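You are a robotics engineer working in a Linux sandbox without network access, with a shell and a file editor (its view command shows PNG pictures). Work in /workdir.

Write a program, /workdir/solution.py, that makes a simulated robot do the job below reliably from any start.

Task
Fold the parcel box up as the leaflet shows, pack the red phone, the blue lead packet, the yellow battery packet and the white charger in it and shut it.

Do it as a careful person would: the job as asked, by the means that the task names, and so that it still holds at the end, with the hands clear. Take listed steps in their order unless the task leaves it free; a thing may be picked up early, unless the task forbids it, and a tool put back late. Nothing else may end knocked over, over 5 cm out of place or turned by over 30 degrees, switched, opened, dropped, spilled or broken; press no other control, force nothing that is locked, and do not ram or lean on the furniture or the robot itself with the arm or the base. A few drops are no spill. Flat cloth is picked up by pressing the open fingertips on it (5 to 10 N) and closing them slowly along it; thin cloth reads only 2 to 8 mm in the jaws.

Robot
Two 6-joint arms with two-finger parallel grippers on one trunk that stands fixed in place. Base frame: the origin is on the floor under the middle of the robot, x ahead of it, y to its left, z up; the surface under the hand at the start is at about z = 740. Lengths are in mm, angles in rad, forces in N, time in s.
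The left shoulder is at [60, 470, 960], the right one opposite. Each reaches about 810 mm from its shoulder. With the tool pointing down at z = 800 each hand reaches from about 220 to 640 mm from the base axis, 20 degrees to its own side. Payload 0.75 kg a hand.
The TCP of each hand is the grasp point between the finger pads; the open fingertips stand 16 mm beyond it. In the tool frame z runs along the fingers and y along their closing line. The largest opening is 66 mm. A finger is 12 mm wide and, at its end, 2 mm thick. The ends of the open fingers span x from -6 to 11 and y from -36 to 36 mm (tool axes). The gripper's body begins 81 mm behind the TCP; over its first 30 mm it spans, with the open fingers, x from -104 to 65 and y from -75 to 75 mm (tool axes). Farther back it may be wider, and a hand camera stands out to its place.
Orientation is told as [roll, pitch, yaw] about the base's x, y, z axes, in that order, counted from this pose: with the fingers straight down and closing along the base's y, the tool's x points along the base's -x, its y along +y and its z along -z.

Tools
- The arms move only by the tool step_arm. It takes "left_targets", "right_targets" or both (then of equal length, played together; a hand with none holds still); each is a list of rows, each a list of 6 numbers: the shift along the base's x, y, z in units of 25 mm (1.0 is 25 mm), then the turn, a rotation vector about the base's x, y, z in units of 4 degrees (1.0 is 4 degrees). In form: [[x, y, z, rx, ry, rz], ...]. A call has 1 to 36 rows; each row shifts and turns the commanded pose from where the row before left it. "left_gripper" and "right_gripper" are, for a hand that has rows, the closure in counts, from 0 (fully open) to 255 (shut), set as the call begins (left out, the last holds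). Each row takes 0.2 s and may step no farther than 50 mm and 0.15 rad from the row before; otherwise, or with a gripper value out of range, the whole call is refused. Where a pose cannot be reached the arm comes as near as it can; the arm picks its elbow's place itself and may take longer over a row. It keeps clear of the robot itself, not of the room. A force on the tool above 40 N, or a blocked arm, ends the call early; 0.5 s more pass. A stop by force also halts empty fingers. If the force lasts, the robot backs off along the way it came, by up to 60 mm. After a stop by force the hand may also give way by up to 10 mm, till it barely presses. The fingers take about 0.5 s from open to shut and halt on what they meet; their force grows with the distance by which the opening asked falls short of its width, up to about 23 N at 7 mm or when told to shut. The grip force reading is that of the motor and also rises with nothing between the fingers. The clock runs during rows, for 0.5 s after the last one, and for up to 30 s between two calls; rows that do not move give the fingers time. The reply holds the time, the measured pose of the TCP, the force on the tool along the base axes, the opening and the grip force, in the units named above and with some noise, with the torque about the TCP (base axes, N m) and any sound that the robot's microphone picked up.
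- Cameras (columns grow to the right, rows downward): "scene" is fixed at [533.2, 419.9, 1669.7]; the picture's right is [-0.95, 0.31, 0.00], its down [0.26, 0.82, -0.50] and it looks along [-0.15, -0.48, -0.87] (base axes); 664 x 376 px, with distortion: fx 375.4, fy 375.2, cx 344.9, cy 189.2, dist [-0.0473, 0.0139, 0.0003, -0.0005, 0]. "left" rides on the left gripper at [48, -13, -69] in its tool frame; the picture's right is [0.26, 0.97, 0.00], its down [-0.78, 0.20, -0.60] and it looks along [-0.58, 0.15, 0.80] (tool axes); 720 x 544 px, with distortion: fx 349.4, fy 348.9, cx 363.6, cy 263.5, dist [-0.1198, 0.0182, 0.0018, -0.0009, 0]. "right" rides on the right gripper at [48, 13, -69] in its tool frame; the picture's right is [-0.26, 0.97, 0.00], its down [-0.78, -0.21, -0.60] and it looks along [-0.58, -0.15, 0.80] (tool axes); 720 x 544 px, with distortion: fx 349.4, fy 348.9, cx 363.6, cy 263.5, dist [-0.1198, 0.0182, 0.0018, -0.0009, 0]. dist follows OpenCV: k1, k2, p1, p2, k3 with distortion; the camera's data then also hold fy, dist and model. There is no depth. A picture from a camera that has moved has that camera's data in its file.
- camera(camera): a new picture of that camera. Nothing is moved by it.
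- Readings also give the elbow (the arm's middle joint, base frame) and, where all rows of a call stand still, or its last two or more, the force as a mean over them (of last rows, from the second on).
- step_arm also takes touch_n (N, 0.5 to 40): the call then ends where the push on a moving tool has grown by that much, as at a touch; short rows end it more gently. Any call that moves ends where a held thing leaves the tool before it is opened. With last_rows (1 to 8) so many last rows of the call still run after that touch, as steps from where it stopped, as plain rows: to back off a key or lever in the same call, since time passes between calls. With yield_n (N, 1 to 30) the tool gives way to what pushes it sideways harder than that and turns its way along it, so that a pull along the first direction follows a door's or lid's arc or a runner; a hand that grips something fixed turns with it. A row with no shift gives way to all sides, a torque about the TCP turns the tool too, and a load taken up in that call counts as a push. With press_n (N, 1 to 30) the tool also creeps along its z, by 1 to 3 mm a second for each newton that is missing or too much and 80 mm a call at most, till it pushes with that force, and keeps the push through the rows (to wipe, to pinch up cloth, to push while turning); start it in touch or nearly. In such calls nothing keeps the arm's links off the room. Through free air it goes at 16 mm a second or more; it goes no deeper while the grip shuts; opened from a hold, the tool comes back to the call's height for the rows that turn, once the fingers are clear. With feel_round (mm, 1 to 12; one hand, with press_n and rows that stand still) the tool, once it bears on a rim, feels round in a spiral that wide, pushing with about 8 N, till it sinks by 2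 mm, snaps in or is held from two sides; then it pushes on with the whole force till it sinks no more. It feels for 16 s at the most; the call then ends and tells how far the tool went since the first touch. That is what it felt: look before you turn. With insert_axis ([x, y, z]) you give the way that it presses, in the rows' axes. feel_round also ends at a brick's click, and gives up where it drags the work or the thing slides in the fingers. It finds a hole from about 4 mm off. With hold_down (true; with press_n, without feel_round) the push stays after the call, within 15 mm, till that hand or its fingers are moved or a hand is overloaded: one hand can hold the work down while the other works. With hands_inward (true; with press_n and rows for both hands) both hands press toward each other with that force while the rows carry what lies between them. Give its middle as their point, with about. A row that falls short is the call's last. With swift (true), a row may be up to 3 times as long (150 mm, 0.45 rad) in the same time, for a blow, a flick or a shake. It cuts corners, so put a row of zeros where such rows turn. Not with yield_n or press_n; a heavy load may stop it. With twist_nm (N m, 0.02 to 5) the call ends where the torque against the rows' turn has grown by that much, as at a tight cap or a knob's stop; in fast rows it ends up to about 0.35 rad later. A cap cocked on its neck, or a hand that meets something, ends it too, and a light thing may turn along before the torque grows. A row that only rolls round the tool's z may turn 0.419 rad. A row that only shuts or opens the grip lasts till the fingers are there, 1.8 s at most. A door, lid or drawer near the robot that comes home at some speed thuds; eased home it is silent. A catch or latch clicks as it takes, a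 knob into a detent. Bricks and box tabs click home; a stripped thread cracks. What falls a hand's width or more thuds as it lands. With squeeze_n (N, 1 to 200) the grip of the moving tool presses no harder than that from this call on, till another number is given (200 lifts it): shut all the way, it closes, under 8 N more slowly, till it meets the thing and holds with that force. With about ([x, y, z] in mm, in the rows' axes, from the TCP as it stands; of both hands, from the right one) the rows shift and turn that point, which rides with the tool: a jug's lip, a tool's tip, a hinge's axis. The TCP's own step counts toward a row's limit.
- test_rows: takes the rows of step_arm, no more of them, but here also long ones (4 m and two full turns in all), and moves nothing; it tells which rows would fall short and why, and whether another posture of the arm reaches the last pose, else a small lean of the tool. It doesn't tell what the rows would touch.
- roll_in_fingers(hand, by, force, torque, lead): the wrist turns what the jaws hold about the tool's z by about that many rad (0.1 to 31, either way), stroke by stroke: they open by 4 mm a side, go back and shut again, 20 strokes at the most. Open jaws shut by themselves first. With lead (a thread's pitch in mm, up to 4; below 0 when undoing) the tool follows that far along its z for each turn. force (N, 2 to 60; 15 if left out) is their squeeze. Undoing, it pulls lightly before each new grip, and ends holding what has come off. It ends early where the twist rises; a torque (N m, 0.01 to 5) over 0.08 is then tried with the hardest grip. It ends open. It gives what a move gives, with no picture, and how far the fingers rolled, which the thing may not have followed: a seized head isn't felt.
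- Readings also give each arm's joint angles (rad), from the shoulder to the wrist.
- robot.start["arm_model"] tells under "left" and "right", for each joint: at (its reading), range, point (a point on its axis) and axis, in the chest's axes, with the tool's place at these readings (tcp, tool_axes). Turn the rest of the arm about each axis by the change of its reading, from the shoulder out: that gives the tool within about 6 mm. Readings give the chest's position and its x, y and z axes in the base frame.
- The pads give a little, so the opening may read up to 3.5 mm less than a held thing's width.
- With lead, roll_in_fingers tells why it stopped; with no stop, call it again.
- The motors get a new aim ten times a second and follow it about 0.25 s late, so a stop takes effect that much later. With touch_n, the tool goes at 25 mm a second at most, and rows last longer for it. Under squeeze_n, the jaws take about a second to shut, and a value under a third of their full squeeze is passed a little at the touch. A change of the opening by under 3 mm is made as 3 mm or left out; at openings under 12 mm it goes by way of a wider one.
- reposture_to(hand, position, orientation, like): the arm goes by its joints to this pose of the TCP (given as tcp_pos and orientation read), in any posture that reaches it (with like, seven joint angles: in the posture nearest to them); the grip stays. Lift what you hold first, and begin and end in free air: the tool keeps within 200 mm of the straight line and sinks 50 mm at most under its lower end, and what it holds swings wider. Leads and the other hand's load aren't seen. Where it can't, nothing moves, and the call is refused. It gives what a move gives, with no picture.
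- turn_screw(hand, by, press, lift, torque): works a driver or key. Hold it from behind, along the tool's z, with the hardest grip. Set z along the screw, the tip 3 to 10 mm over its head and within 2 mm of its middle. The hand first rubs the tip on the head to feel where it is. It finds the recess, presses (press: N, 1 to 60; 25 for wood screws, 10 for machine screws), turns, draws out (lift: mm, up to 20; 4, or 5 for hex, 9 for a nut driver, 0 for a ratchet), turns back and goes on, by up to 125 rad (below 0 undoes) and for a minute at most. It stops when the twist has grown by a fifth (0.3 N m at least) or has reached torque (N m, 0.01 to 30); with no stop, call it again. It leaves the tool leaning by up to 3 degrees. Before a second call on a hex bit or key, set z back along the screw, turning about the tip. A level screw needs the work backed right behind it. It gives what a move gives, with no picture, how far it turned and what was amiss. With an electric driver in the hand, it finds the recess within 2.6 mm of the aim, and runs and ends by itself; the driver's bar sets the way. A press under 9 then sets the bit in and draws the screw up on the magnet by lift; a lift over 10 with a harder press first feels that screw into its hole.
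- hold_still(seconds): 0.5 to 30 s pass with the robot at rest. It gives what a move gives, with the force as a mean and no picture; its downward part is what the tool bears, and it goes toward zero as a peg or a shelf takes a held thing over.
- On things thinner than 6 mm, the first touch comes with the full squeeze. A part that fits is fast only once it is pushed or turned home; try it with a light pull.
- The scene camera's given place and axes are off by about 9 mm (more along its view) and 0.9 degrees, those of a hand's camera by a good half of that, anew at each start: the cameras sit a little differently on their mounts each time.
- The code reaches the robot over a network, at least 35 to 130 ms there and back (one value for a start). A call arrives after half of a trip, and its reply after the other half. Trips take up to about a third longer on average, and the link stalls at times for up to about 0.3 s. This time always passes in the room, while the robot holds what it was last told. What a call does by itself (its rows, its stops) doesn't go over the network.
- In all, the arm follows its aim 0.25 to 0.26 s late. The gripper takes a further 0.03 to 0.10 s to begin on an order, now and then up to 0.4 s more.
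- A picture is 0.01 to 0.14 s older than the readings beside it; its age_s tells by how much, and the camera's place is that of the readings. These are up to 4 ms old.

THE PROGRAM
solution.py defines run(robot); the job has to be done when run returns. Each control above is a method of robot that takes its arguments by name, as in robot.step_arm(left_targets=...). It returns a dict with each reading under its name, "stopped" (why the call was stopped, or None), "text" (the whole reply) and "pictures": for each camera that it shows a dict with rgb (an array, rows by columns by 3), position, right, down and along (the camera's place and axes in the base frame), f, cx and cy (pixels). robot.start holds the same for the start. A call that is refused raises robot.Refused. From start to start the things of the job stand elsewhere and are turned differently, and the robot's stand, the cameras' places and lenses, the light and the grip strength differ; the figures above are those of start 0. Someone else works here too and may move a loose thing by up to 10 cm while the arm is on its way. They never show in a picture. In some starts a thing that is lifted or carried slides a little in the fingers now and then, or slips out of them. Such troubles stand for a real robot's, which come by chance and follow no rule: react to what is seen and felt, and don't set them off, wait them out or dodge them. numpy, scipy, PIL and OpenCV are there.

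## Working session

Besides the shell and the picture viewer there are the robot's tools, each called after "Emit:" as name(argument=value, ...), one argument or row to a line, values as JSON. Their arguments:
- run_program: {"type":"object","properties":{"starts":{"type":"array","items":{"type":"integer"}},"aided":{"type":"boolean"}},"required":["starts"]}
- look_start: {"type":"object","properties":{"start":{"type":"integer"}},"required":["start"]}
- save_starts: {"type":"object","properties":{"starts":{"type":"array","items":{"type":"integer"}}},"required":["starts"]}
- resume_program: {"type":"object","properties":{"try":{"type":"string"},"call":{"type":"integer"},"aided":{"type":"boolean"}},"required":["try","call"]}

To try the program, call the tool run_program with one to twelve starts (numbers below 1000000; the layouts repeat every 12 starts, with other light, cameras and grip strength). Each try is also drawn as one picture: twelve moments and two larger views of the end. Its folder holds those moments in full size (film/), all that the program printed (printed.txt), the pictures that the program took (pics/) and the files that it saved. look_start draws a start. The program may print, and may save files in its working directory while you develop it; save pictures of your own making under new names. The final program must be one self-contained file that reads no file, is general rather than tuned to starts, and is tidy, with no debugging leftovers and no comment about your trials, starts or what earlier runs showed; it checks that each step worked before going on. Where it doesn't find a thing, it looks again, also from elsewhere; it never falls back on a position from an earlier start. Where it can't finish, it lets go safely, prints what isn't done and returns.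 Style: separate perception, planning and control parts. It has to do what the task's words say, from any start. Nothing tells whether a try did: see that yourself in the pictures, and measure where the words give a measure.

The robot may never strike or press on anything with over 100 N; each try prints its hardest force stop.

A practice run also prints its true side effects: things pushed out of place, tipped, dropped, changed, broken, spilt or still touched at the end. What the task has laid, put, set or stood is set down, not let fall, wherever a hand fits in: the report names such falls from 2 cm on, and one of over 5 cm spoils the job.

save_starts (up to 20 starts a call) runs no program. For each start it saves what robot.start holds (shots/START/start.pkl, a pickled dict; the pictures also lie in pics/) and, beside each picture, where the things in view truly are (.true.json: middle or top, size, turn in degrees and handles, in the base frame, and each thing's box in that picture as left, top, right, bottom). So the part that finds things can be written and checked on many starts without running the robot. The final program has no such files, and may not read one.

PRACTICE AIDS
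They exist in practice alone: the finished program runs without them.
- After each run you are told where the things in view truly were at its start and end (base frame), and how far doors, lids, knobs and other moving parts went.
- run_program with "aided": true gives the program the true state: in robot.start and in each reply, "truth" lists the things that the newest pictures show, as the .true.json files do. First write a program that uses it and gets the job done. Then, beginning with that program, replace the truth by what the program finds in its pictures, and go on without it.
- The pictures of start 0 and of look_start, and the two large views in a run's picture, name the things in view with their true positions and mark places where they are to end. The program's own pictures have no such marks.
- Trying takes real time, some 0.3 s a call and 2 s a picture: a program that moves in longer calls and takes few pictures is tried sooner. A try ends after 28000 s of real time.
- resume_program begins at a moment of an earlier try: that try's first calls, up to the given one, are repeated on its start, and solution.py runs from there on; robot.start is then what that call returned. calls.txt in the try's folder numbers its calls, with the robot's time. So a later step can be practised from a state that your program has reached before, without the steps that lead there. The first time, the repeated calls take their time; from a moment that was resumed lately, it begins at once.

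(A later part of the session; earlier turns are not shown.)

```bash
cd /workdir; cat w/k4.py; cat w/p1.py; ls runs/051_start7 runs/049_start7; ls shots | head -30; python3 -c "
import json
d=json.load(open('shots/7/pics/000_scene.true.json')) if __import__('os').path.exists('shots/7/pics/000_scene.true.json') else None
print(json.dumps(d)[:3500])"
```

```text
exec(open('/workdir/dev/lib.py').read())
np.set_printoptions(precision=2)
D=[]
for s in (1,8):
    L=[e for e in pickle.load(open(f'runs/052_start{s}/track.pkl','rb')) if e['h']=='right' and 'wait' not in e['tag']]
    D.append(('right',[(e['q'],Pose(*e['cm'][-1][0]),e['cm'][-1][2],e['tag']) for e in L]))
sys.path.insert(0,'dev'); import ctl
for run in('050_start3','050_start9'):
    S=pickle.load(open(f'runs/{run}/snap.pkl','rb')); prev={}; d={'left':[],'right':[]}
    for n in sorted(S):
        for h,a in pickle.loads(S[n])[0].items():
            if h in prev and np.abs(prev[h].x-a.x).max()>0 and not a.F.any(): d[h].append((a.q,Pose(*a.cmd),a.dirn,'go'))
            prev[h]=a
    for h in d: D.append((h,d[h]))
def ev(joint,rot,pos,load,loc,sagsig=0):
    out=[]
    for h,d in D:
        x=np.r_[np.zeros(6),Arm.FRICTION,np.zeros(3),np.zeros(6)]; P=np.diag(np.r_[[5.]*3,[.015]*3,.25*Arm.FRICTION,[loc]*3,sagsig*Arm.SAG]**2); E=[]; pq=d[0][0]
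        for q,cmd,slip,tag in d:
            f=np.exp(-np.linalg.norm((q-pq)[:3])/.5); pq=q; x[12:15]*=f; P[12:15]*=f; P[:,12:15]*=f; P[12:15,12:15]+=np.eye(3)*loc**2*(1-f*f)
            c=Pose(cmd.p+x[:3]+x[12:15],cmd.R@turn(x[3:6])); told=joints_at_tcp(h,c,q); G=weight_torques(h,q); sl=slip.copy(); sl[1]*=1+load*(abs(G[1])/6.5-1)
            miss=q-(told+(Arm.SAG+x[15:])*G-x[6:12]*sl); J=jacobian(h,told); Ji=np.linalg.pinv(J); E.append((J@miss)[:3])
            H=np.c_[Ji[:,:3],Ji[:,3:]@c.R,-np.diag(sl),Ji[:,:3],np.diag(G)]
            N=np.diag((joint*1e-3)**2+(x[6:12]*(1-np.abs(slip)))**2)+Ji@np.diag([pos]*3+[rot]*3)**2@Ji.T
            K=P@H.T@np.linalg.inv(H@P@H.T+N); x=x+K@miss; P=P-K@H@P
        E=np.array(E); out.append(np.sqrt((E[4:]**2).mean(0)))
    out=np.array(out); return out[:2].mean(0),out[2:].mean(0),x[6:12]*1e3
j0=np.array([1.3,3,4,3,3.5,3.5]); j1=np.array([1,2,2,1.5,2,2.])
for a in ((j0,0,0,0,0),(j1,.005,.3,0,0),(j1,.005,.3,.55,0),(j1,.005,.3,.55,.7),(j1,.005,.3,.55,1.2),(j1*.6,.005,.4,.55,.7),(j1,.005,.3,.55,.7,.15),(j1,.005,.3,.8,.7,.15)): print(a[1:],*ev(*a))
print([weight_torques('right',e[0])[1].round(1) for e in D[2][1][::4]])
exec(open('/workdir/dev/lib.py').read())
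import json
ims=[]
for s in map(int,sys.argv[1:]):
    st=pickle.load(open(f'shots/{s}/start.pkl','rb')); b=Belief(); V=[startview(st,h) for h in SIDES]; t0=time.time()
    for v in V: b.fit_fingers(v); b.take_in(v)
    t1=time.time(); ok=b.find_blank(V)
    tr=[t for f in glob.glob(f'shots/{s}/pics/*.true.json') for t in (lambda j:j if isinstance(j,list) else j.get('things',[]))(json.load(open(f))) if t['name']=='parcel box']
    print(s,ok,b.spot,b.x[HEIGHT].round(1),tr[0]['centre'],tr[0]['yaw'],'t %.1f %.1f'%(t1-t0,time.time()-t1),[b.calibration(h)[14:17] for h in SIDES])
    ims+=[draw(b,v,k=.4,tag=f'{s} {v.side}') for v in V]
sheet(ims,6)
runs/049_start7:
calls.txt
film
film.png
pics
pics.pkl
printed.txt
snap.pkl
solution.py

runs/051_start7:
calls.txt
film
film.png
pics
printed.txt
solution.py
survey.pkl
track.pkl
0
1
10
11
2
3
4
5
6
7
8
9
{"time_s": 0.0, "things": [{"name": "parcel box", "centre": [374.0, -13.0, 741.0], "size": [203.0, 163.0, 3.0], "yaw": -173.0, "tilt": 0, "foot_top_z": [740.0, 743.0], "box": [330, 196, 387, 226]}, {"name": "red phone", "centre": [289.0, 369.0, 748.0], "size": [49.0, 112.0, 17.0], "yaw": -99.0, "tilt": 0, "foot_top_z": [740.0, 757.0], "box": [292, 173, 316, 184]}, {"name": "parcel box inside", "top": [375.0, -14.0, 743.0], "size": [176.0, 126.0], "yaw": -173.0}, {"name": "blue lead packet", "centre": [414.0, 263.0, 750.0], "size": [42.0, 85.0, 20.0], "yaw": 144.0, "tilt": 0, "foot_top_z": [740.0, 760.0], "box": [330, 175, 340, 187]}, {"name": "yellow battery packet", "centre": [570.0, 366.0, 748.0], "size": [44.0, 66.0, 16.0], "yaw": 21.0, "tilt": 0, "foot_top_z": [740.0, 756.0]}, {"name": "white charger", "centre": [302.0, 276.0, 752.0], "size": [40.0, 52.0, 24.0], "yaw": 53.0, "tilt": 0, "foot_top_z": [740.0, 764.0], "box": [309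, 181, 320, 190]}, {"name": "parcel box right side", "centre": [246.0, -28.0, 741.0], "moves": "turns", "axis": [-0.12, 0.99, 0.0], "pivot": [274.0, -25.0, 741.0], "now": 0.0, "shut_open": [90.0, 0.0], "box": [326, 211, 345, 232]}, {"name": "parcel box right front ear", "centre": [233.0, 79.0, 741.0], "handles": [[235.0, 102.0, 741.0]], "moves": "turns", "axis": [0.99, 0.12, 0.0], "pivot": [236.0, 50.0, 741.0], "now": -0.0, "shut_open": [90.0, 0.0], "box": [320, 206, 329, 214]}, {"name": "parcel box front wall", "centre": [361.0, 96.0, 741.0], "moves": "turns", "axis": [0.99, 0.12, 0.0], "pivot": [365.0, 68.0, 741.0], "now": -0.0, "shut_open": [90.0, 0.0], "box": [323, 192, 364, 211]}, {"name": "parcel box wall top", "centre": [358.0, 127.0, 741.0], "moves": "turns", "axis": [0.99, 0.12, 0.0], "pivot": [358.0, 123.0, 741.0], "now": -0.0, "shut_open": [90.0, 0.0]}, {"name": "parcel box right back ear", "centre": [259.0, -135.0, 741.0], "handles": [[266.0, -157.0, 741.0]], "moves": "turns", "axis": [-0.99, -0.12, 0.0], "pivot": [255.0, -106.0, 741.0], "now": 0.0, "shut_open": [90.0, 0.0]}, {"name": "parcel box inner wall", "centre": [354.0, 157.0, 741.0], "handles": [[352.0, 176.0, 741.0]], "moves": "turns", "axis": [0.99, 0.12, 0.0], "pivot": [357.0, 130.0, 741.0], "now": -0.0, "shut_open": [90.0, 0.0], "box": [317, 188, 343, 205]}, {"name": "parcel box back wall", "centre": [387.0, -121.0, 741.0], "moves": "turns", "axis": [-0.99, -0.12, 0.0], "pivot": [384.0, -94.0, 741.0], "now": -0.0, "shut_open": [90.0, 0.0], "box": [357, 212, 395, 235]}, {"name": "parcel box left side", "centre": [503.0, 3.0, 741.0], "moves": "turns", "axis": [0.12, -0.99, 0.0], "pivot": [475.0, 0.0, 741.0], "now": 0.0, "shut_open": [90.0, 0.0], "box": [365, 193, 395, 211]}, {"name": "parcel box left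 front ear", "centre": [490.0, 110.0, 741.0], "handles": [[476.0, 131.0, 741.0]], "moves": "turns", "axis": [0.99, 0.12, 0.0], "pivot": [494.0, 81.0, 741.0], "now": -0.0, "shut_open": [90.0, 0.0], "box": [357, 188, 373, 197]}, {"name": "parcel box right lid wing", "centre": [283.0, -242.0, 741.0], "handles": [[267.0, -257.0, 741.0]], "moves": "turns", "axis": [-0.12, 0.99, 0.0], "pivot": [304.0, -236.0, 741.0], "now": 0.0, "shut_open": [90.0, 0.0], "box": [360, 235, 383, 254]}]}
```

```bash
cd /workdir; for r in 025 029 030 031 033 037 038 039 043 044 047 049; do echo "=== $r"; cut -c1-230 runs/${r}_start7/printed.txt | grep '^ *#\|local\|!' | sed 's/F \[/F[/; s/  */ /g' | head -34; done | cut -c1-210
```

```text
=== 025
#29 far th 137 r 42 F[0. 0.] r [ 457.5 -171.1 771.6] err [ 6.7 -0.7 8.3] F [10.4 5. 4.8] w 66.0 g 0.0 [417.0, -124.0, 741.0] -179.0 0 ls=135
#30 far th 146 r 43 F[-4. -5.3] r [ 452.6 -171.6 767. ] err [ 1.7 -1.2 3.7] F [ 6.1 -1.1 11. ] w 66.0 g 0.4 [417.0, -124.0, 741.0] -179.0 0 lbe=-22 lfe=-22 ls=145
#31 far th 150 r 43 F[-5. -7.6] r [ 450.8 -171.7 765. ] err [-0. -1.2 1.7] F [13.5 4. 12.4] w 66.0 g 0.2 [417.0, -124.0, 741.0] -179.0 0 lbe=-31 lfe=-31 ls=148
#32 far th 155 r 43 F[-4.9 -8.7] r [ 448.7 -171.8 761.8] err [-2.1 -1.3 -1.5] F [ 5.9 -0.8 11.8] w 66.0 g 0.3 [417.0, -124.0, 741.0] -179.0 0 lbe=-53 lfe=-53 ls=154
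#33 far th 158 r 43 F[-3.7 -7.7] r [ 447.8 -171.9 760.2] err [-3.1 -1.5 -3.1] F [ 1.9 -2.1 3.5] w 66.0 g 0.2 [417.0, -124.0, 741.0] -179.0 0 lbe=-64 lfe=-64 ls=156
#34 far th 153 r 43 F[-1.8 -5.6] r [ 449.9 -171.5 763.5] err [-1. -1. 0.2] F [-1. -1.5 1.3] w 66.0 g 0.1 [417.0, -124.0, 741.0] -179.0 0 lbe=-49 lfe=-49 ls=151
#35 far th 152 r 43 F[-1.8 -5.6] r [ 450.1 -171.2 764.1] err [-0.7 -0.7 0.8] F [-0.7 -1.1 1.3] w 66.0 g 0.0 [417.0, -124.0, 741.0] -179.0 0 lbe=-46 lfe=-46 ls=149
#36 far th 150 r 43 F[-1.8 -5.6] r [ 450.9 -171.2 764.9] err [ 0.1 -0.7 1.6] F [ 0. -1.9 1.1] w 66.0 g 0.2 [417.0, -124.0, 741.0] -179.0 0 lbe=-42 lfe=-42 ls=148
#37 far th 149 r 43 F[-1.8 -5.6] r [ 451.4 -171. 765.5] err [ 0.5 -0.6 2.1] F [ 1.2 -1. 0.8] w 66.0 g 0.0 [417.0, -124.0, 741.0] -179.0 0 lbe=-40 lfe=-40 ls=147
#38 far th 149 r 42 F[-2.1 -6.8] r [ 451.7 -170.9 765.2] err [ 0.8 -0.4 1.9] F [2.8 1.1 3.7] w 66.0 g 0.0 [417.0, -124.0, 741.0] -179.0 0 lbe=-38 lfe=-38 ls=147
#39 far th 154 r 42 F[-2.6 -8. ] r [ 450. -170.9 762.6] err [-0.9 -0.5 -0.7] F [3.4 1.5 8.8] w 66.0 g 0.1 [417.0, -124.0, 741.0] -179.0 0 lbe=-50 lfe=-50 ls=152
#40 far rest r [ 502.4 -170.5 823. ] err [ 0.1 -1. 0.5] F[-12.6 -7.4 -0.6] w 66.0 g 0.1 [417.0, -124.0, 741.0] -179.0 0 lbe=-32 lfe=-32 ls=90
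#50 near land r [ 286.5 -187.1 741.1] err [-2.5 -2.9 -0.3] F[ 0.4 0.5 27.4] w 65.9 g 0.0 [417.0, -123.0, 741.0] -179.0 0 lfe=-32 ls=90
#51 near shut r [ 290.5 -186.8 740.9] err [-1.3 -2.6 -0.6] F[-6.9 -7.8 24.4] w 57.6 g 13.5 [417.0, -123.0, 741.0] -179.0 0 lfe=-32 ls=90
#52 near top r [ 292.5 -185.9 754.9] err [-3.5 -1.7 -1.5] F[-12.2 -8. 26. ] w 53.2 g 10.1 [417.0, -123.0, 741.0] -179.0 0 lfe=-32 ls=90 rs=30
#54 near rel r [ 289.4 -184.5 751.3] err [ 0.5 -0.2 0.7] F[ 4.9 6. -3.5] w 66.0 g 0.1 [417.0, -123.0, 741.0] -179.0 0 lfe=-32 ls=90 rs=13
#56 near th 143 r 40 F[0. 0.] r [ 380.2 -180.2 767. ] err [-5.8 1.4 3.6] F [-14. -8.9 14.3] w 66.0 g 0.3 [417.0, -123.0, 741.0] -179.0 0 lfe=-32 ls=90 rbe=-12 rfe=-12 rs=142
#57 near th 149 r 40 F[-3.5 -2.4] r [ 383.2 -180.2 763.8] err [-2.7 1.4 0.5] F [-13. -4.2 11.8] w 66.0 g 0.1 [418.0, -122.0, 741.0] -179.0 0 lfe=-32 ls=90 rbe=-28 rfe=-28 rs=147
#58 near th 150 r 40 F[-5.1 -2.9] r [ 383.7 -180.1 763.5] err [-2.2 1.5 0.2] F [-16.8 -6.3 9.9] w 66.0 g 0.2 [418.0, -122.0, 741.0] -179.0 0 lfe=-32 ls=90 rbe=-32 rfe=-32 rs=148
#59 near th 151 r 40 F[-6.5 -3.1] r [ 384.2 -180.2 763.2] err [-1.8 1.3 -0.1] F [-16.1 -5. 8. ] w 66.0 g 0.5 [418.0, -122.0, 741.0] -179.0 0 lfe=-32 ls=90 rbe=-34 rfe=-34 rs=148
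#60 near th 151 r 41 F[-6.5 -3.1] r [ 384.7 -180.2 763.2] err [-1.3 1.3 -0.1] F [-16.1 -5.7 7.6] w 66.0 g 0.3 [419.0, -122.0, 741.0] -178.0 0 lfe=-32 ls=90 rbe=-35 rfe=-35 rs=148
#61 near th 151 r 42 F[-6.5 -3.1] r [ 385.4 -180.2 763.3] err [-0.6 1.3 -0. ] F [-16.7 -6.2 6.8] w 66.0 g 0.1 [419.0, -122.0, 741.0] -178.0 0 lfe=-32 ls=90 rbe=-36 rfe=-36 rs=149
#62 near th 152 r 42 F[-6.5 -3.1] r [ 385.8 -180.1 763.3] err [-0.2 1.4 0. ] F [-15.6 -6.1 7.6] w 66.0 g 0.2 [419.0, -122.0, 741.0] -178.0 0 lbe=-31 lfe=-32 ls=90 rbe=-36 rfe=-36 rs=149
#63 near rest r [ 335. -183.3 822.6] err [ 0.5 -0.8 0.1] F[ 5.5 5.1 -3.1] w 66.0 g 0.0 [419.0, -122.0, 741.0] -178.0 0 lfe=-32 ls=90 rbe=-18 rfe=-18 rs=88
#75 ear11 in r [ 367.6 -168.4 752. ] err [ 1.4 -0.3 -1.5] F[-5.8 -5.3 2.9] w 66.0 g 0.1 [393.0, -99.0, 741.0] -178.0 0 lbe=-31 ls=89 rbe=99 rfe=-18 rs=87
#76 pass2 r [ 290.1 -153.1 751.5] err [ 0.8 -0.6 -2. ] F[-3.8 -5.4 3.8] w 66.0 g 0.0 [393.0, -99.0, 741.0] -178.0 0 lbe=-31 ls=89 rbe=129 rfe=-18 rs=87
#77 pinch r [ 301.3 -142.4 752.6] err [ 0.6 1.7 -0.9] F[-3.5 -3.6 3.1] w 19.6 g 1.2 [393.0, -99.0, 741.0] -178.0 0 lbe=-31 ls=89 rbe=154 rfe=-18 rs=91
#78 rest r [ 321.1 -135.8 824. ] err [0.3 0.6 0.5] F[-1.2 -1.9 -5.2] w 66.0 g 0.0 [393.0, -99.0, 741.0] -178.0 0 lbe=-31 ls=89 rbe=89 rfe=-18 rs=89
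#81 ear-11 in r [ 423.3 -166.2 751.7] err [ 0.8 -0.1 -1.8] F[-6.2 -2.5 2.2] w 66.0 g 0.0 [394.0, -98.0, 741.0] -178.0 0 lbe=-13 ls=81 rbe=89 rfe=-18 rs=89
#82 pass2 r [ 498.7 -144.7 752.4] err [ 0.5 0.5 -1.1] F[-8.2 -4.4 3.2] w 66.0 g 0.1 [394.0, -98.0, 741.0] -178.0 0 lbe=-13 ls=81 rbe=89 rfe=-18 rs=89
#83 pinch r [ 487. -136.6 753.9] err [0.7 1. 0.4] F[ 4.6 2. -3.8] w 20.3 g 0.8 [394.0, -98.0, 741.0] -178.0 0 lbe=-13 ls=91 rbe=89 rfe=-18 rs=89
#84 rest r [ 466.2 -130.5 823. ] err [ 0.5 0.9 -0.5] F[-2.8 -0.5 -5.1] w 66.0 g 0.0 [394.0, -98.0, 741.0] -178.0 0 lbe=-13 ls=90 rbe=89 rfe=-18 rs=89
#94 ear1-1 in l [358.3 -27. 751.5] err [ 0.6 1.4 -1.9] F[-4. 6.8 3.4] w 66.0 g 0.0 [387.0, -97.0, 741.0] -179.0 0 lbe=-13 ls=89 rbe=89 rfe=112 rs=89
#95 pass2 l [281.5 -46.2 751.4] err [-0.2 1.8 -2. ] F[-3.2 7.2 2.3] w 66.0 g 0.1 [387.0, -97.0, 741.0] -179.0 0 lbe=-13 ls=89 rbe=89 rfe=137 rs=89
=== 029
#144 135 l [377.6 31.8 767.6] err [ 0.5 4.5 -0.7] F[-6.6 12.2 3.9] w 22.6 g 1.8 [376.0, -81.0, 741.0] -179.0 0 fw=2 iw=127 lbe=88 lfe=92 ls=90 rbe=89 rfe=91 rs=89 wt=9
#145 177 l [378.5 20.9 747.6] err [1.3 3.5 1.5] F[-5.9 11.1 10. ] w 22.5 g 1.5 [376.0, -81.0, 741.0] -179.0 0 iw=155 lbe=88 lfe=92 ls=90 rbe=89 rfe=91 rs=89 wt=23
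#146 press l [378.8 20.5 746.1] err [1.5 3. 0.1] F[ 2.1 0.1 22.9] w 22.4 g 0.7 [376.0, -81.0, 741.0] -179.0 0 iw=154 lbe=88 lfe=92 ls=90 rbe=89 rfe=91 rs=89 wt=26
#147 drag l [378.8 19.2 746.3] err [1.4 4.7 0.3] F[-9.8 26.6 25.9] w 25.0 g 9.0 [376.0, -81.0, 741.0] -179.0 0 iw=154 lbe=88 lfe=92 ls=90 rbe=89 rfe=91 rs=89 wt=26
 #148 stopped in row 2 (left hand): the force on the tool passed its limit at 40 N (the readings are from after the stop); the commanded pose is now the measured one []
#148 drag l [379.2 16.8 746.9] err [0. 0. 0.] F[ 0.8 -4.2 7.6] w 26.3 g 0.8 [376.0, -82.0, 741.0] -179.0 0 iw=154 lbe=88 lfe=92 ls=90 rbe=89 rfe=91 rs=89 wt=26
#149 rest l [374.9 48.4 813.6] err [-1.9 3.6 -3.6] F[ 0.3 0. -4.9] w 25.7 g 0.0 [376.0, -82.0, 741.0] -179.0 0 iw=89 lbe=88 lfe=92 ls=90 rbe=89 rfe=91 rs=89 wt=11
=== 030
#157 pinch l [375.3 62.7 772. ] err [-1.2 2.9 -5.3] F[ 3.7 -3.6 -0.4] w 2.1 g 29.3 [376.0, -82.0, 741.0] -179.0 0 iw=84 lbe=88 lfe=92 ls=90 rbe=89 rfe=91 rs=89 wt=10
#158 30 l [375.6 53.6 804.7] err [-1.1 1.1 -3.2] F[ 1.3 2.7 -7.4] w 2.0 g 29.3 [376.0, -82.0, 741.0] -179.0 0 fw=32 iw=51 lbe=88 lfe=92 ls=90 rbe=89 rfe=91 rs=89 wt=10
#159 up l [376.7 6.6 832.6] err [-0.8 0. -5. ] F[-6.9 10. -1.7] w 2.0 g 28.9 [376.0, -82.0, 741.0] -179.0 0 fw=86 iw=-5 lbe=88 lfe=92 ls=90 rbe=89 rfe=91 rs=89 wt=7
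#161 let go l [377.2 14. 861.2] err [-0.1 -0.7 -0.1] F[ 8.8 -11.6 -0.2] w 66.0 g 0.1 [376.0, -82.0, 741.0] -179.0 0 fw=46 iw=32 lbe=88 lfe=92 ls=90 rbe=89 rfe=91 rs=89 wt=10
#168 wall l [379.4 -26.8 791.1] err [0.3 3.5 2.5] F[-10.7 19.8 7.4] w 66.0 g 0.4 [377.0, -82.0, 741.0] -179.0 0 fw=90 iw=32 lbe=88 lfe=92 ls=90 rbe=89 rfe=92 rs=89 wt=10
#170 w46 l [381.9 -19.9 786.9] err [3. 0.9 2.5] F[5.1 0.5 1.6] w 46.8 g 1.9 [379.0, -84.0, 741.0] -180.0 0 fw=91 iw=26 lbe=88 lfe=98 ls=90 rbe=89 rfe=98 rs=88 wt=7
 #171 stopped in row 3 (left hand): the held thing left the tool; the commanded pose is now the measured one []
#171 w42 l [383. -17.3 780.4] err [0. 0. 0.] F[-0.4 0.8 0.6] w 41.2 g 0.7 [379.0, -84.0, 741.0] -180.0 0 fw=90 iw=21 lbe=88 lfe=93 ls=90 rbe=89 rfe=93 rs=88 wt=8
#172 w36 l [381.3 -16.8 768.3] err [ 2.4 -0. -0.5] F[-5.4 14.5 3.6] w 36.8 g 1.4 [380.0, -85.0, 741.0] 180.0 0 fw=90 iw=21 lbe=88 lfe=92 ls=90 rbe=89 rfe=91 rs=88 wt=8
#173 w28 l [378. -15.1 763.9] err [-0.8 -2.2 -0.2] F[-6.8 12.4 2.9] w 28.1 g 1.1 [379.0, -92.0, 741.0] -179.0 0 fw=81 iw=30 lbe=88 lfe=92 ls=90 rbe=88 rfe=91 rs=88 wt=9
#174 w20 l [377.8 -12.5 762.6] err [-0.9 -3.6 1.3] F[-7.3 12.6 3.5] w 20.7 g 1.4 [379.0, -94.0, 741.0] -179.0 0 fw=81 iw=32 lbe=87 lfe=92 ls=90 rbe=88 rfe=91 rs=88 wt=9
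#175 w13 l [376.7 -10.1 764.1] err [-1.9 -4.7 2.8] F[ 1.9 -2.5 -2.5] w 14.7 g 6.0 [379.0, -94.0, 742.0] -179.0 0 fw=81 iw=30 lbe=87 lfe=92 ls=90 rbe=88 rfe=91 rs=88 wt=5
#176 shut l [378.5 -10.9 769. ] err [-0.2 -6.9 7.7] F[ 7.3 -12.7 1.3] w 2.2 g 28.8 [380.0, -99.0, 741.0] -179.0 0 fw=85 iw=8 lbe=87 lfe=92 ls=90 rbe=88 rfe=91 rs=88 wt=3
#178 rest l [378. -1.9 821.4] err [-0.6 1.7 -4.9] F[ 0.2 -0.1 -4. ] w 66.0 g 0.1 [380.0, -99.0, 741.0] -179.0 0 fw=51 iw=24 lbe=87 lfe=92 ls=90 rbe=88 rfe=91 rs=88 wt=9
=== 031
#169 (70, 110) l [378.7 42.4 818.4] err [ 0.8 2.9 -2.3] F[-5.8 8.6 0. ] w 65.9 g 0.1 [377.0, -81.0, 742.0] -179.0 0 fw=67 iw=46 lbe=88 lfe=92 ls=90 rbe=89 rfe=91 wt=12
#170 (88, 165) l [380.4 -0.9 797.5] err [1.8 1.8 0.7] F[-5.4 8.7 3.2] w 65.9 g 0.1 [377.0, -81.0, 741.0] -179.0 0 fw=87 iw=73 lbe=88 lfe=92 ls=90 rbe=89 rfe=91 wt=15
#171 (88, 185) l [380.5 -3.9 785.2] err [ 1.8 -0.1 2.2] F[-5.9 8.7 3.6] w 66.0 g 0.1 [377.0, -81.0, 741.0] -179.0 0 fw=89 iw=87 lbe=88 lfe=92 ls=90 rbe=89 rfe=91 wt=17
#172 w55 l [376.6 -17.3 786.7] err [-2.2 -3.1 -0.1] F[-4.3 8.7 3.4] w 55.2 g 0.2 [377.0, -81.0, 741.0] -179.0 0 fw=85 iw=88 lbe=88 lfe=92 ls=90 rbe=89 rfe=91 rs=89 wt=17
#173 w45 l [377.3 -17.6 785.5] err [-1.6 1.7 0.3] F[-10.4 19.3 8.4] w 46.7 g 4.2 [377.0, -81.0, 741.0] -179.0 0 fw=90 iw=89 lbe=88 lfe=92 ls=90 rbe=89 rfe=92 rs=89 wt=17
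#174 w41 l [379.3 -16.5 779.9] err [0.4 1. 4.2] F[-1.9 10.9 13.3] w 42.6 g 5.6 [377.0, -82.0, 741.0] -179.0 0 fw=91 iw=97 lbe=88 lfe=101 ls=90 rbe=89 rfe=101 rs=88 wt=18
 #176 stopped in row 3 (left hand): the held thing left the tool; the commanded pose is now the measured one []
#177 w35 l [381.5 -14.9 770.8] err [ 2.7 -0. 1.3] F[-5.6 18. 10.4] w 36.7 g 4.8 [379.0, -84.0, 741.0] -180.0 0 fw=90 iw=114 lbe=88 lfe=92 ls=90 rbe=89 rfe=92 rs=89 wt=19
#178 w27 l [381.9 -11.9 767.6] err [ 3.1 -0.5 2.4] F[-5.4 17.1 9.8] w 28.2 g 4.8 [379.0, -84.0, 741.0] -180.0 0 fw=90 iw=125 lbe=88 lfe=93 ls=90 rbe=89 rfe=92 rs=89 wt=20
#179 w18 l [382. -8.1 765.8] err [ 3.3 -1.2 4. ] F[-5.8 16.3 10.4] w 20.2 g 8.5 [379.0, -84.0, 741.0] -180.0 0 fw=90 iw=133 lbe=88 lfe=90 ls=90 rbe=89 rfe=90 wt=24
#180 w12 l [381.7 -6.4 764.9] err [ 3.1 -2.4 3.6] F[ 2.1 3.2 10.1] w 16.6 g 16.1 [379.0, -84.0, 741.0] -180.0 0 fw=90 iw=131 lbe=88 lfe=90 ls=90 rbe=89 rfe=90 wt=32
#181 shut l [381.5 -3.3 765. ] err [ 2.8 -0.3 3.7] F[ 9.3 -10.4 -1.4] w 10.8 g 22.0 [379.0, -84.0, 741.0] -180.0 0 fw=91 iw=126 lbe=88 lfe=90 ls=90 rbe=89 rfe=90 wt=48
#183 rest l [377.9 -2. 822. ] err [-0.8 0.6 -4.3] F[-0.3 -1.3 -4.2] w 66.0 g 0.1 [374.0, -80.0, 741.0] -178.0 0 fw=52 iw=68 lbe=88 lfe=89 rbe=88 rfe=89 rs=89 wt=20
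=== 033
#183 pinch l [381.7 -2.2 763.7] err [-0.3 5.1 -0.6] F[-9.8 17.1 17.3] w 8.1 g 26.8 [379.0, -84.0, 741.0] -180.0 0 fw=90 iw=122 lbe=88 ls=90 rbe=89 rs=90 wt=57
#188 10 r [290.8 -6.2 798.6] err [-0.2 -2.2 -1.4] F[ 0.5 1.1 13.7] w 0.0 g 22.5 [380.0, -86.0, 741.0] -180.0 0 fw=90 iw=120 ls=91 rbe=89 rfe=90 rs=90 wt=59
#189 20 r [291. -6.4 798.5] err [ 0. -2.4 -0.5] F[ 0.5 -0.8 23.9] w 0.0 g 23.5 [380.0, -86.0, 741.0] -180.0 0 fw=90 iw=120 ls=91 rbe=89 rfe=90 rs=90 wt=60
#190 sq14 l [382.7 -4.2 763.5] err [0.7 3.1 0.2] F[-7.7 13.1 15.5] w 8.5 g 15.2 [380.0, -86.0, 741.0] -180.0 0 fw=90 iw=117 ls=91 rbe=89 rfe=90 rs=90 wt=62
 #191 None ['heard: click, click']
#191 sq8 l [383. -4.5 760.8] err [ 1. 2.8 -2.5] F[-7.1 8.8 12.7] w 9.0 g 8.3 [380.0, -86.0, 742.0] -180.0 0 fw=90 iw=100 ls=91 rbe=89 rfe=90 rs=90 wt=80
#192 26 r [291.3 -7.2 796.1] err [ 0.3 -3.2 -1.9] F[ 0.2 -2.8 25.7] w 0.0 g 22.9 [380.0, -86.0, 742.0] -180.0 0 fw=90 iw=98 ls=91 rbe=89 rfe=90 rs=90 wt=82
#193 open l [381.3 -5.4 758.9] err [-0.7 0.2 -4.4] F[ 8.9 -13.2 -3.7] w 30.0 g 0.1 [380.0, -86.0, 742.0] 180.0 0 fw=90 iw=96 ls=91 rbe=89 rfe=90 rs=90 wt=83
 !194 gap 11 deck 11 table 83
#194 up r [291.2 -2.4 842. ] err [0.2 1.6 4. ] F[-0.1 -2.2 -4. ] w 0.0 g 22.3 [380.0, -86.0, 742.0] -180.0 0 fw=90 iw=96 ls=91 rbe=89 rfe=90 rs=90 wt=84
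#195 rest l [381.8 -5. 822.1] err [-0.2 0.6 -4.2] F[ 0.2 -0.2 -3.9] w 30.0 g 0.0 [380.0, -86.0, 742.0] -180.0 0 fw=90 iw=96 ls=91 rbe=89 rfe=90 rs=90 wt=84
=== 037
#207 flap land r [ 381. -401.4 742. ] err [-2. -2. 0.6] F[-0.3 -0.2 31. ] w 66.0 g 0.0 [380.0, -86.0, 741.0] -180.0 0 iw=96 lbe=88 lfe=90 ls=91 rbe=89 rs=90
#208 flap shut r [ 380.9 -396. 742.3] err [-2.1 -0.3 0.8] F[-9. -1.6 26.8] w 55.4 g 13.9 [380.0, -86.0, 741.0] -180.0 0 iw=96 lbe=88 lfe=90 ls=91 rbe=89 rs=90
#209 flap top r [ 381.3 -392.3 757.4] err [-1.7 -2. -0.6] F[-10. -5. 26.7] w 50.6 g 7.2 [380.0, -86.0, 741.0] -180.0 0 iw=96 lbe=88 lfe=90 ls=91 lf=40 rbe=89 rs=90
#211 flap rel r [ 384.2 -399.8 752.1] err [ 1.2 -0.3 1.5] F[ 7.2 2.3 -3. ] w 65.7 g 0.0 [379.0, -85.0, 741.0] -180.0 0 iw=96 lbe=88 lfe=90 ls=91 lf=17 rbe=89 rs=90
#214 under r [ 382.6 -385.3 765.5] err [-0.4 -0.2 0.4] F[ 6.4 -1.8 -5. ] w 65.8 g 0.3 [379.0, -85.0, 741.0] 180.0 0 iw=96 lbe=88 lfe=90 ls=91 lf=17 rbe=88 rs=90
#215 20 r [ 383. -366.9 847.8] err [-0. -0.2 1.3] F[-2. -0.6 -5.6] w 65.8 g 0.3 [379.0, -85.0, 741.0] 180.0 0 bw=11 iw=96 lbe=88 lfe=90 ls=91 lid=10 lf=20 rbe=88 rs=90
#216 60 r [ 384.4 -255.6 956.4] err [ 1.4 -1.9 -1.5] F[-7. -3.5 -1.9] w 65.8 g 0.5 [379.0, -85.0, 741.0] 180.0 0 bw=47 iw=96 lbe=88 lfe=90 ls=91 lid=13 lf=22 rbe=88 rs=90
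#217 90 r [ 383.6 -138.4 985.9] err [ 0.6 -1.8 -0.4] F[-7.6 -6.9 -3.2] w 65.8 g 0.0 [379.0, -85.0, 741.0] 180.0 0 bw=78 iw=96 lbe=89 lfe=90 ls=91 lid=12 lf=22 rbe=89 rs=90
#219 lid15 r [ 383.9 -107.5 973.9] err [ 0.9 -1.2 -0.6] F[-7.3 -6.6 -1.6] w 33.1 g 0.6 [379.0, -85.0, 741.0] 180.0 0 bw=90 iw=96 lbe=90 lfe=90 ls=91 lid=11 lf=22 rbe=90 rs=90
#220 lid30 r [384.6 -64.6 959.1] err [ 1.6 -0.4 1.1] F[-4.6 -4.5 0.9] w 33.1 g 0.1 [379.0, -85.0, 741.0] 180.0 0 bw=90 iw=96 lbe=90 lfe=90 ls=91 lid=26 lf=22 rbe=90 rs=90
 !221 gap 9 deck 157 table 214
#221 lid40 r [384.8 -39.7 943.3] err [ 1.8 -0.3 2.2] F[-6.3 -6.9 1.1] w 33.0 g 0.0 [379.0, -85.0, 741.0] 180.0 0 bw=90 iw=96 lbe=90 lfe=90 ls=90 lid=36 lf=22 rbe=90 rs=90
 !222 gap 9 deck 157 table 214
#223 rest r [ 383.1 -278.6 1016.9] err [ 0.1 -0.9 2.1] F[-1.2 -0.5 -6.3] w 33.1 g 0.0 [379.0, -85.0, 741.0] 180.0 0 bw=42 iw=96 lbe=88 lfe=90 ls=90 lid=16 lf=19 rbe=89 rs=90
=== 038
#231 pinched l [381.3 -5.1 771.8] err [-0.7 1.5 -4.5] F[ 5.1 -6.4 8.2] w 8.5 g 28.9 [380.0, -87.0, 741.0] 180.0 0 bw=42 iw=97 lbe=88 lfe=90 ls=90 lid=16 lf=19 rbe=89 rs=90
#232 towed l [353.7 59. 774.2] err [ 0.7 0.6 -2.1] F[ 6. -8.9 -3.2] w 8.5 g 29.0 [353.0, -23.0, 743.0] -180.0 1 bw=41 iw=98 lbe=88 lfe=90 ls=90 lid=16 lf=19 rbe=89 rs=90
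#234 free l [354.5 59. 850.9] err [ 1.5 0.6 -0.4] F[-0.2 -1.2 -4.9] w 50.4 g 0.1 [353.0, -23.0, 741.0] -180.0 0 bw=41 iw=98 lbe=88 lfe=90 ls=90 lid=16 lf=19 rbe=89 rs=90
#238 grip l [411.3 261.9 746.8] err [-1. 1.3 -1.9] F[ 3.3 -0.6 8.6] w 40.2 g 28.5
#242 down l [355.5 -32.3 753.6] err [-0.5 -1.4 4.3] F[-0.9 3. 7.3] w 40.2 g 29.5
 !247 gap 658 deck 8 table 41
 !248 gap 667 deck 8 table 41
#248 grip l [288.4 370.4 744.4] err [-3.5 1.8 -2.8] F[0.1 0.9 4.4] w 48.2 g 28.8
#252 down l [299.8 -31.4 748.5] err [-1.2 -0.5 0.7] F[ 0.7 -0.1 5.1] w 48.2 g 28.4
#258 grip l [570.2 363.1 745.1] err [-0.8 -0.1 -1.6] F[ 0.3 -0.2 6.6] w 42.9 g 28.9
#262 down l [407.7 -66.4 757.3] err [-0.3 -3.5 9.9] F[-5.9 6.9 9.8] w 42.9 g 28.8
#268 grip l [303.5 276.3 748.9] err [-0.9 2. -1.9] F[0.5 1.3 5.7] w 38.9 g 28.5
#272 down l [406.8 0.5 752.5] err [-1.2 -1.6 1.2] F[-0.3 0.2 5.7] w 38.9 g 29.1
#279 pinched l [356.1 55.3 775.1] err [ 0.1 -0.1 -1.2] F[0.9 0. 6.4] w 8.5 g 29.1 [355.0, -27.0, 741.0] 180.0 0 bw=40 fw=90 iw=100 lbe=88 lfe=90 ls=89 lf=19 rbe=88 rs=89 wt=81
#280 towed l [407.1 177.3 776. ] err [-0.9 -1.1 -0.3] F[ 6.9 -6.8 -5. ] w 8.5 g 29.4 [406.0, 95.0, 742.0] 180.0 0 bw=40 fw=90 iw=100 lbe=88 lfe=90 ls=89 lid=15 rbe=88 rs=89 wt=80
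#282 free l [409.4 178.4 851.6] err [1.4 0. 0.3] F[ 0.8 -1. -4.9] w 50.3 g 0.1 [406.0, 95.0, 741.0] 180.0 0 bw=40 fw=90 iw=100 lbe=88 lfe=90 ls=89 lid=15 rbe=88 rs=89 wt=79
=== 039
#287 flat l [416.3 -71.7 747.2] err [ 1.3 -0.2 -0. ] F[ 5. -5.9 19.6] w 66.0 g 0.1 [407.0, 96.0, 741.0] 180.0 0 iw=100 lbe=88 ls=89 lf=19 rbe=89 rs=89
local right [ 4. -12.9 -3. ] rot [ 5. 6.6 -1.6] 41 0.08 [3.1 2.9 1.8]
#292 wing land r [ 283.4 -165.8 737.6] err [-2.6 -3.8 -3.9] F[ 4.2 4.2 20.5] w 66.0 g 0.1 [407.0, 96.0, 742.0] 180.0 0 iw=100 lbe=88 ls=89 lf=19 rs=89 wt=79
#293 wing shut r [ 291.3 -166.1 737.9] err [ 1. -4.1 -3.7] F[ 0. -4.3 16.2] w 48.6 g 1.9 [406.0, 96.0, 742.0] 180.0 0 iw=100 lbe=88 ls=89 lf=19 rs=89 wt=79
#294 wing top r [ 296.5 -165.2 751.4] err [-1.6 -3.2 -4.8] F[-6.3 -6.3 19.4] w 44.9 g 0.1 [406.0, 96.0, 742.0] 180.0 0 iw=100 lbe=88 ls=89 lf=19 rs=89 wt=79
#296 wing rel r [ 285.9 -162.9 751.8] err [-0.1 -0.9 1.2] F[ 4.9 6.6 -3.7] w 65.9 g 0.1 [406.0, 96.0, 742.0] 180.0 0 iw=100 lbe=88 ls=89 lf=19 rs=89 wt=79
 !298 gap 7 deck 18 table 47
#298 wing th 170 r 36 F[0. 0.] r [ 376.9 -162.6 750. ] err [-0.8 -0.6 -0.1] F [-5.1 -5.1 2.8] w 65.9 g 0.0 [406.0, 96.0, 741.0] 180.0 0 iw=100 lbe=88 ls=89 lf=19 rs=89 wt=79
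#299 wing th 172 r 36 F[0. 0.] r [ 377.5 -162.2 749.1] err [-0.2 -0.2 -1. ] F [-4.8 -5.1 2.9] w 65.9 g 0.0 [406.0, 96.0, 741.0] 180.0 0 iw=100 lbe=88 ls=89 lf=19 rs=89 wt=79
#300 wing th 172 r 37 F[0. 0.] r [ 378.1 -161.8 749.2] err [ 0.4 0.2 -0.9] F [-3.9 -3.5 3.1] w 65.9 g 0.1 [406.0, 96.0, 741.0] 180.0 0 iw=100 lbe=88 ls=89 lf=19 rs=89 wt=79
#301 wing th 172 r 37 F[0. 0.] r [ 378.5 -161.9 749.1] err [ 0.8 0.1 -1. ] F [-3. -3.1 1.8] w 65.9 g 0.1 [406.0, 96.0, 741.0] 180.0 0 iw=100 lbe=88 ls=89 lf=19 rs=89 wt=79
 !302 gap 10 deck 60 table 51
#302 wing rest r [ 326.5 -162.8 815.4] err [-0.5 -0.8 0.5] F[ 5.4 6.1 -3.5] w 65.9 g 0.0 [406.0, 96.0, 741.0] 180.0 0 iw=100 lbe=88 ls=89 lf=19 rs=89 wt=79
=== 043
#292 wing shut r [ 291. -163.5 740.8] err [ 0.7 -3.5 -0.7] F[-11.9 -8.8 25.6] w 54.3 g 15.6 [406.0, 96.0, 742.0] 180.0 0 fw=90 iw=100 lbe=88 ls=89 lf=19 rs=89 wt=79
#293 wing top r [ 291. -162.4 754.7] err [-6.5 -2.4 -2.3] F[-18.5 -10.7 26.5] w 44.3 g 12.6 [406.0, 96.0, 742.0] 180.0 0 fw=90 iw=100 lbe=88 ls=89 lf=19 rs=89 wt=79
#295 wing rel r [ 287.4 -160.9 752.4] err [ 0.9 -0.9 1.8] F[ 5.8 5.1 -4.6] w 65.8 g 0.1 [406.0, 97.0, 741.0] 180.0 0 fw=90 iw=100 lbe=88 ls=89 lf=19 rs=89 wt=79
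 !297 gap 6 deck 23 table 41
#297 wing th 167 r 37 F[0. 0.] r [ 377.5 -160.1 751.9] err [ 0.3 -0.1 1.8] F [-4.8 -6.1 5.9] w 65.9 g 0.5 [406.0, 97.0, 741.0] 180.0 0 fw=90 iw=100 lbe=88 ls=89 lf=19 rs=89 wt=79
#301 wing th 170 r 38 F[ 0.2 -1.1] r [ 378.3 -159.3 750.3] err [1.1 0.7 0.2] F [-3.5 -4.3 3.1] w 66.0 g 0.5 [406.0, 97.0, 741.0] 180.0 0 fw=90 iw=100 lbe=88 ls=89 lf=19 rs=89 wt=79
 !302 gap 5 deck 63 table 48
#302 wing rest r [ 327.2 -160.9 815.4] err [ 0.7 -0.9 0.5] F[ 5.6 6.8 -2.9] w 65.8 g 0.0 [406.0, 97.0, 741.0] 180.0 0 fw=90 iw=100 lbe=88 ls=89 lf=19 rs=89 wt=79
 !306 gap 4 deck 91 table 114
#309 wing2 shut r [ 522.6 -161.7 741.6] err [-0.1 -1.7 0. ] F[ 5.6 -1.3 9.4] w 49.8 g 10.5 [406.0, 97.0, 742.0] 180.0 0 fw=90 iw=100 lbe=88 ls=89 lf=19 rs=89 wt=79
#310 wing2 top r [ 517.9 -165.4 755.6] err [ 4.3 -5.4 -0.2] F[20.4 6.5 7.2] w 41.6 g 10.1 [407.0, 96.0, 742.0] 179.0 0 fw=90 iw=100 lbe=88 llw=36 ls=89 lf=19 rs=89 wt=79
#312 wing2 rel r [ 526.7 -160.6 751.9] err [ 0.2 -0.6 1.3] F[-12. -8.4 2.9] w 65.7 g 0.1 [407.0, 96.0, 741.0] 179.0 0 fw=90 iw=100 lbe=88 llw=16 ls=89 lf=19 rs=89 wt=79
 !314 gap 12 deck 173 table 41
#314 wing2 th 160 r 35 F[0. 0.] r [ 439.5 -159.4 755.2] err [3.7 0.6 5.2] F [0.6 0. 7.9] w 65.7 g 0.0 [407.0, 96.0, 741.0] 179.0 0 fw=90 iw=100 lbe=88 llw=152 ls=89 lf=19 rs=89 wt=79
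#320 wing2 th 171 r 37 F[ 0.2 -1.8] r [ 435. -161.2 750. ] err [-0.8 -1.2 -0. ] F [0.8 1.6 0.4] w 65.5 g 0.0 [407.0, 96.0, 741.0] 179.0 0 fw=90 iw=100 lbe=88 llw=166 ls=89 lf=19 rs=89 wt=79
 !321 gap 11 deck 173 table 48
#321 wing2 rest r [ 486.4 -161.4 814.9] err [-0.1 -1.4 -0.1] F[-11.1 -7.2 0.3] w 65.7 g 0.0 [406.0, 96.0, 741.0] 179.0 0 fw=90 iw=100 lbe=88 llw=100 ls=89 lf=19 rs=89 wt=79
=== 044
#327 flap r [ 407.5 -168.3 792.2] err [ 3.2 7.1 10.1] F[-3.6 -2.2 12.6] w 22.8 g 0.1 [406.0, 97.0, 741.0] 179.0 0 iw=100 lbe=88 llw=100 ls=89 lf=104 rlw=100 rs=89 wt=79
#328 flap rest r [ 403.1 -233.8 855.8] err [-0.1 -0.2 0.7] F[ 6.5 3.4 -4.1] w 23.7 g 0.2 [406.0, 97.0, 742.0] 179.0 0 iw=100 lbe=88 llw=100 ls=89 lf=58 rlw=100 rs=89 wt=79
#331 free l [406.4 224.6 871.3] err [-1.9 -1.4 1.3] F[ 6. -2. -4.3] w 30.0 g 0.1 [406.0, 96.0, 741.0] 179.0 0 fw=90 iw=100 lbe=88 llw=100 ls=89 lid=4 lf=58 rlw=100 rs=89 wt=79
#336 under r [ 401.4 -172.9 785.4] err [ 0.1 -0.9 0.4] F[-5.7 -3.3 4.3] w 39.6 g 0.0 [407.0, 109.0, 741.0] 179.0 0 bw=8 fw=90 iw=100 lbe=88 llw=100 ls=89 lid=6 lf=58 rlw=100 rs=89 wt=79
#337 (45, 15) r [402.9 -91.1 888.4] err [ 0.2 -0.3 0.6] F[-1.5 -1.7 -4. ] w 39.6 g 0.1 [408.0, 121.0, 741.0] 178.0 0 bw=39 fw=90 iw=100 lbe=88 llw=100 ls=89 lid=14 lf=58 rlw=100 rs=89 wt=79
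#338 (90, 20) r [406.4 56.6 920.9] err [ 1.1 -1.5 0.8] F[-6.2 -7.4 2.3] w 39.6 g 0.1 [408.0, 121.0, 741.0] 178.0 0 bw=79 fw=90 iw=100 lbe=89 llw=100 lid=22 lf=58 rbe=89 rlw=100 rs=89 wt=79
#339 (90, 40) r [407.9 96.5 900.9] err [ 1.9 -0.8 3. ] F[-7.7 -8.5 2.8] w 39.6 g 0.0 [408.0, 121.0, 741.0] 178.0 0 bw=90 fw=90 iw=100 lbe=90 llw=100 ls=89 lid=26 lf=58 rbe=90 rlw=100 wt=79
#340 (90, 58) r [408.3 123.8 873.6] err [ 1.8 -0.5 5.9] F[ -7.7 -10.5 1.9] w 39.6 g 0.1 [408.0, 121.0, 741.0] 178.0 0 bw=90 fw=90 iw=100 lbe=90 llw=100 ls=89 lid=46 lf=58 rbe=90 rlw=99 wt=79
=== 047
#348 rel r [401.6 -72.8 867.8] err [0.2 0.5 2.4] F[ 6.5 6. -4.8] w 39.6 g 0.0 [408.0, 115.0, 741.0] 178.0 0 bw=46 fw=90 iw=100 lbe=88 llw=100 ls=89 lid=28 lf=58 rlw=99 rs=89 wt=79
#351 45 r [410. 43.7 811. ] err [ 1.5 -0.8 3.4] F[-7.1 -7.4 4. ] w 65.7 g 0.7 [408.0, 115.0, 741.0] 178.0 0 bw=87 fw=90 iw=100 lbe=89 llw=100 ls=89 lid=42 rbe=89 rlw=99 wt=79
#352 30 r [410.8 53.2 802.2] err [2. 0.5 4.7] F[-6. -7.8 4.4] w 65.8 g 0.5 [408.0, 115.0, 741.0] 178.0 0 bw=90 fw=90 iw=100 lbe=90 llw=100 lid=52 lf=58 rbe=90 rlw=99 wt=79
#352 l [412.2 204.3 774.4] err [ 1.3 -0.1 -2.9] F[-1.1 2.1 1.7] w 30.0 g 0.0
#356 flap l [411.3 175.6 837.9] err [ 1.2 0.4 -0.9] F[-4.5 3.4 3.2] w 30.0 g 0.1 [410.0, 116.0, 741.0] 178.0 0 bw=90 fw=90 iw=100 lbe=90 llw=100 ls=89 lid=53 lf=102 rbe=90 rlw=99 wt=79
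#356 r [412.3 53.7 802.1] err [3.5 1. 4.7] F[-2.9 -4.6 3.1] w 65.7 g 0.0
#357 in l [411.6 183.4 809.8] err [ 1.2 -1.1 0.8] F[-4.1 1.8 4.6] w 30.0 g 0.1 [410.0, 116.0, 741.0] 178.0 0 bw=85 fw=90 iw=100 lbe=89 llw=100 ls=89 lid=69 lf=96 rbe=89 rlw=99 wt=79
#358 10 r [411.4 56.4 795.8] err [ 2.5 1.6 10.9] F[ -8.5 -10.7 8.3] w 65.9 g 1.1 [410.0, 116.0, 741.0] 178.0 0 bw=90 fw=90 iw=100 lbe=90 llw=100 ls=89 lid=64 lf=101 rbe=90 rlw=99 wt=79
#360 off l [411.9 253.8 833.5] err [-1. -2.5 1.2] F[ 5.8 -1.3 -5.9] w 30.0 g 0.0 [410.0, 116.0, 741.0] 178.0 0 bw=90 fw=90 iw=100 lbe=90 llw=100 ls=89 lid=68 lf=59 rbe=90 rlw=99 rs=89 wt=79
#361 shut r [411.2 58.4 780.7] err [ 2.3 4. 10. ] F[-3.9 -6.1 5.3] w 66.0 g 1.0 [410.0, 116.0, 741.0] 178.0 0 bw=90 fw=90 iw=100 lbe=90 llw=100 ls=89 lid=84 lf=53 rbe=90 rlw=99 rs=89 wt=79
#362 free r [407.9 54.7 860.3] err [-1. 0.4 -0.4] F[-2.3 -2.3 -4.7] w 65.7 g 0.0 [409.0, 117.0, 741.0] 178.0 0 bw=70 fw=90 iw=100 lbe=88 llw=100 ls=89 lid=55 lf=52 rbe=88 rlw=99 rs=89 wt=79
#364 end r [407.9 54.7 860.3] err [-1. 0.4 -0.4] F[-2.3 -2.3 -4.7] w 65.7 g 0.0 [409.0, 117.0, 741.0] 178.0 0 bw=70 fw=90 iw=100 lbe=88 llw=100 ls=89 lid=55 lf=52 rbe=88 rlw=99 rs=89 wt=79
=== 049
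#357 (34, 66, 32, 37) l [413.2 161.4 865.5] err [ 0.6 -1.7 0.7] F[ 7.2 -6.1 -0.8] w 60.1 g 0.2 None None None bw=90 iw=100 llw=100 lid=56 lf=68 rlw=99 rs=89
#358 (31, 80, 33, 36) l [413.5 162.8 855. ] err [ 0.8 -0. 0.5] F[ 8.2 -4.8 -1.4] w 54.2 g 0.7 None None None bw=86 iw=100 llw=100 lid=64 lf=76 rlw=99 rs=89
#359 (29, 95, 34, 35) l [413.7 160.1 848.2] err [ 1.1 -0.1 0.6] F[ 7. -3. -0.4] w 48.5 g 0.6 None None None bw=85 iw=100 llw=100 lid=68 lf=91 rlw=99 rs=89
#360 (27, 110, 35, 33) l [414.5 158.9 843.1] err [2. 1.9 0.5] F[4.1 0.3 0.3] w 41.9 g 1.1 None None None bw=85 iw=100 llw=100 lid=69 lf=103 rlw=99 rs=89
#361 (21, 110, 35, 31) l [414.5 163.1 827.9] err [ 1.9 1.9 -2.5] F[1.6 3.4 5.5] w 41.9 g 0.7 None None None bw=86 iw=100 llw=99 lid=74 lf=103 rlw=99 rs=89
#362 (17, 107, 35, 29) l [414.4 164.6 820.7] err [ 1.7 0.6 -1.8] F[1.9 1. 4.6] w 40.0 g 2.7 None None None bw=86 iw=100 llw=99 lid=77 lf=104 rlw=99 rs=89
#363 (12, 101, 35, 24) l [414.3 167.9 812. ] err [ 1.5 0.7 -1.4] F[-6.4 6.1 4.7] w 40.0 g 2.9 None None None bw=87 iw=100 llw=99 lid=82 lf=97 rlw=99 rs=89
#366 open l [414. 185.4 813.8] err [ 0.4 -3.7 1. ] F[ 7.2 -6.5 -1.6] w 66.0 g 0.0 [409.0, 114.0, 741.0] 178.0 0 bw=87 fw=90 iw=100 llw=99 ls=89 lid=83 lf=93 rlw=99 rs=89 wt=79
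#367 shut l [413.2 190.8 789.5] err [-0.5 -0.4 -5.4] F[ 0.3 -0.4 8.2] w 66.0 g 0.0 [409.0, 114.0, 741.0] 178.0 0 bw=89 fw=90 iw=100 llw=99 ls=90 lid=94 lf=86 rlw=99 rs=90 wt=79
#368 free r [405.8 -50. 890.4] err [ 0.6 -0.7 1.8] F[ 7.7 7.5 -2.2] w 65.7 g 0.1 [409.0, 114.0, 741.0] 178.0 0 bw=89 fw=90 iw=100 llw=99 ls=90 lid=94 lf=86 rlw=99 rs=90 wt=79
#369 free l [413.7 190.2 895.2] err [ 0.1 -0.9 0.3] F[ 1.8 -0.3 -3.5] w 66.0 g 0.1 [409.0, 114.0, 741.0] 178.0 0 bw=88 fw=90 iw=100 llw=99 ls=90 lid=95 lf=85 rlw=99 rs=90 wt=79
#371 end r [405.4 -51. 890.3] err [ 0.1 -1.7 1.6] F[ 6.3 5.7 -3.2] w 65.7 g 0.1 [409.0, 114.0, 741.0] 178.0 0 bw=88 fw=90 iw=100 llw=99 ls=90 lid=95 lf=85 rlw=99 rs=90 wt=79
```

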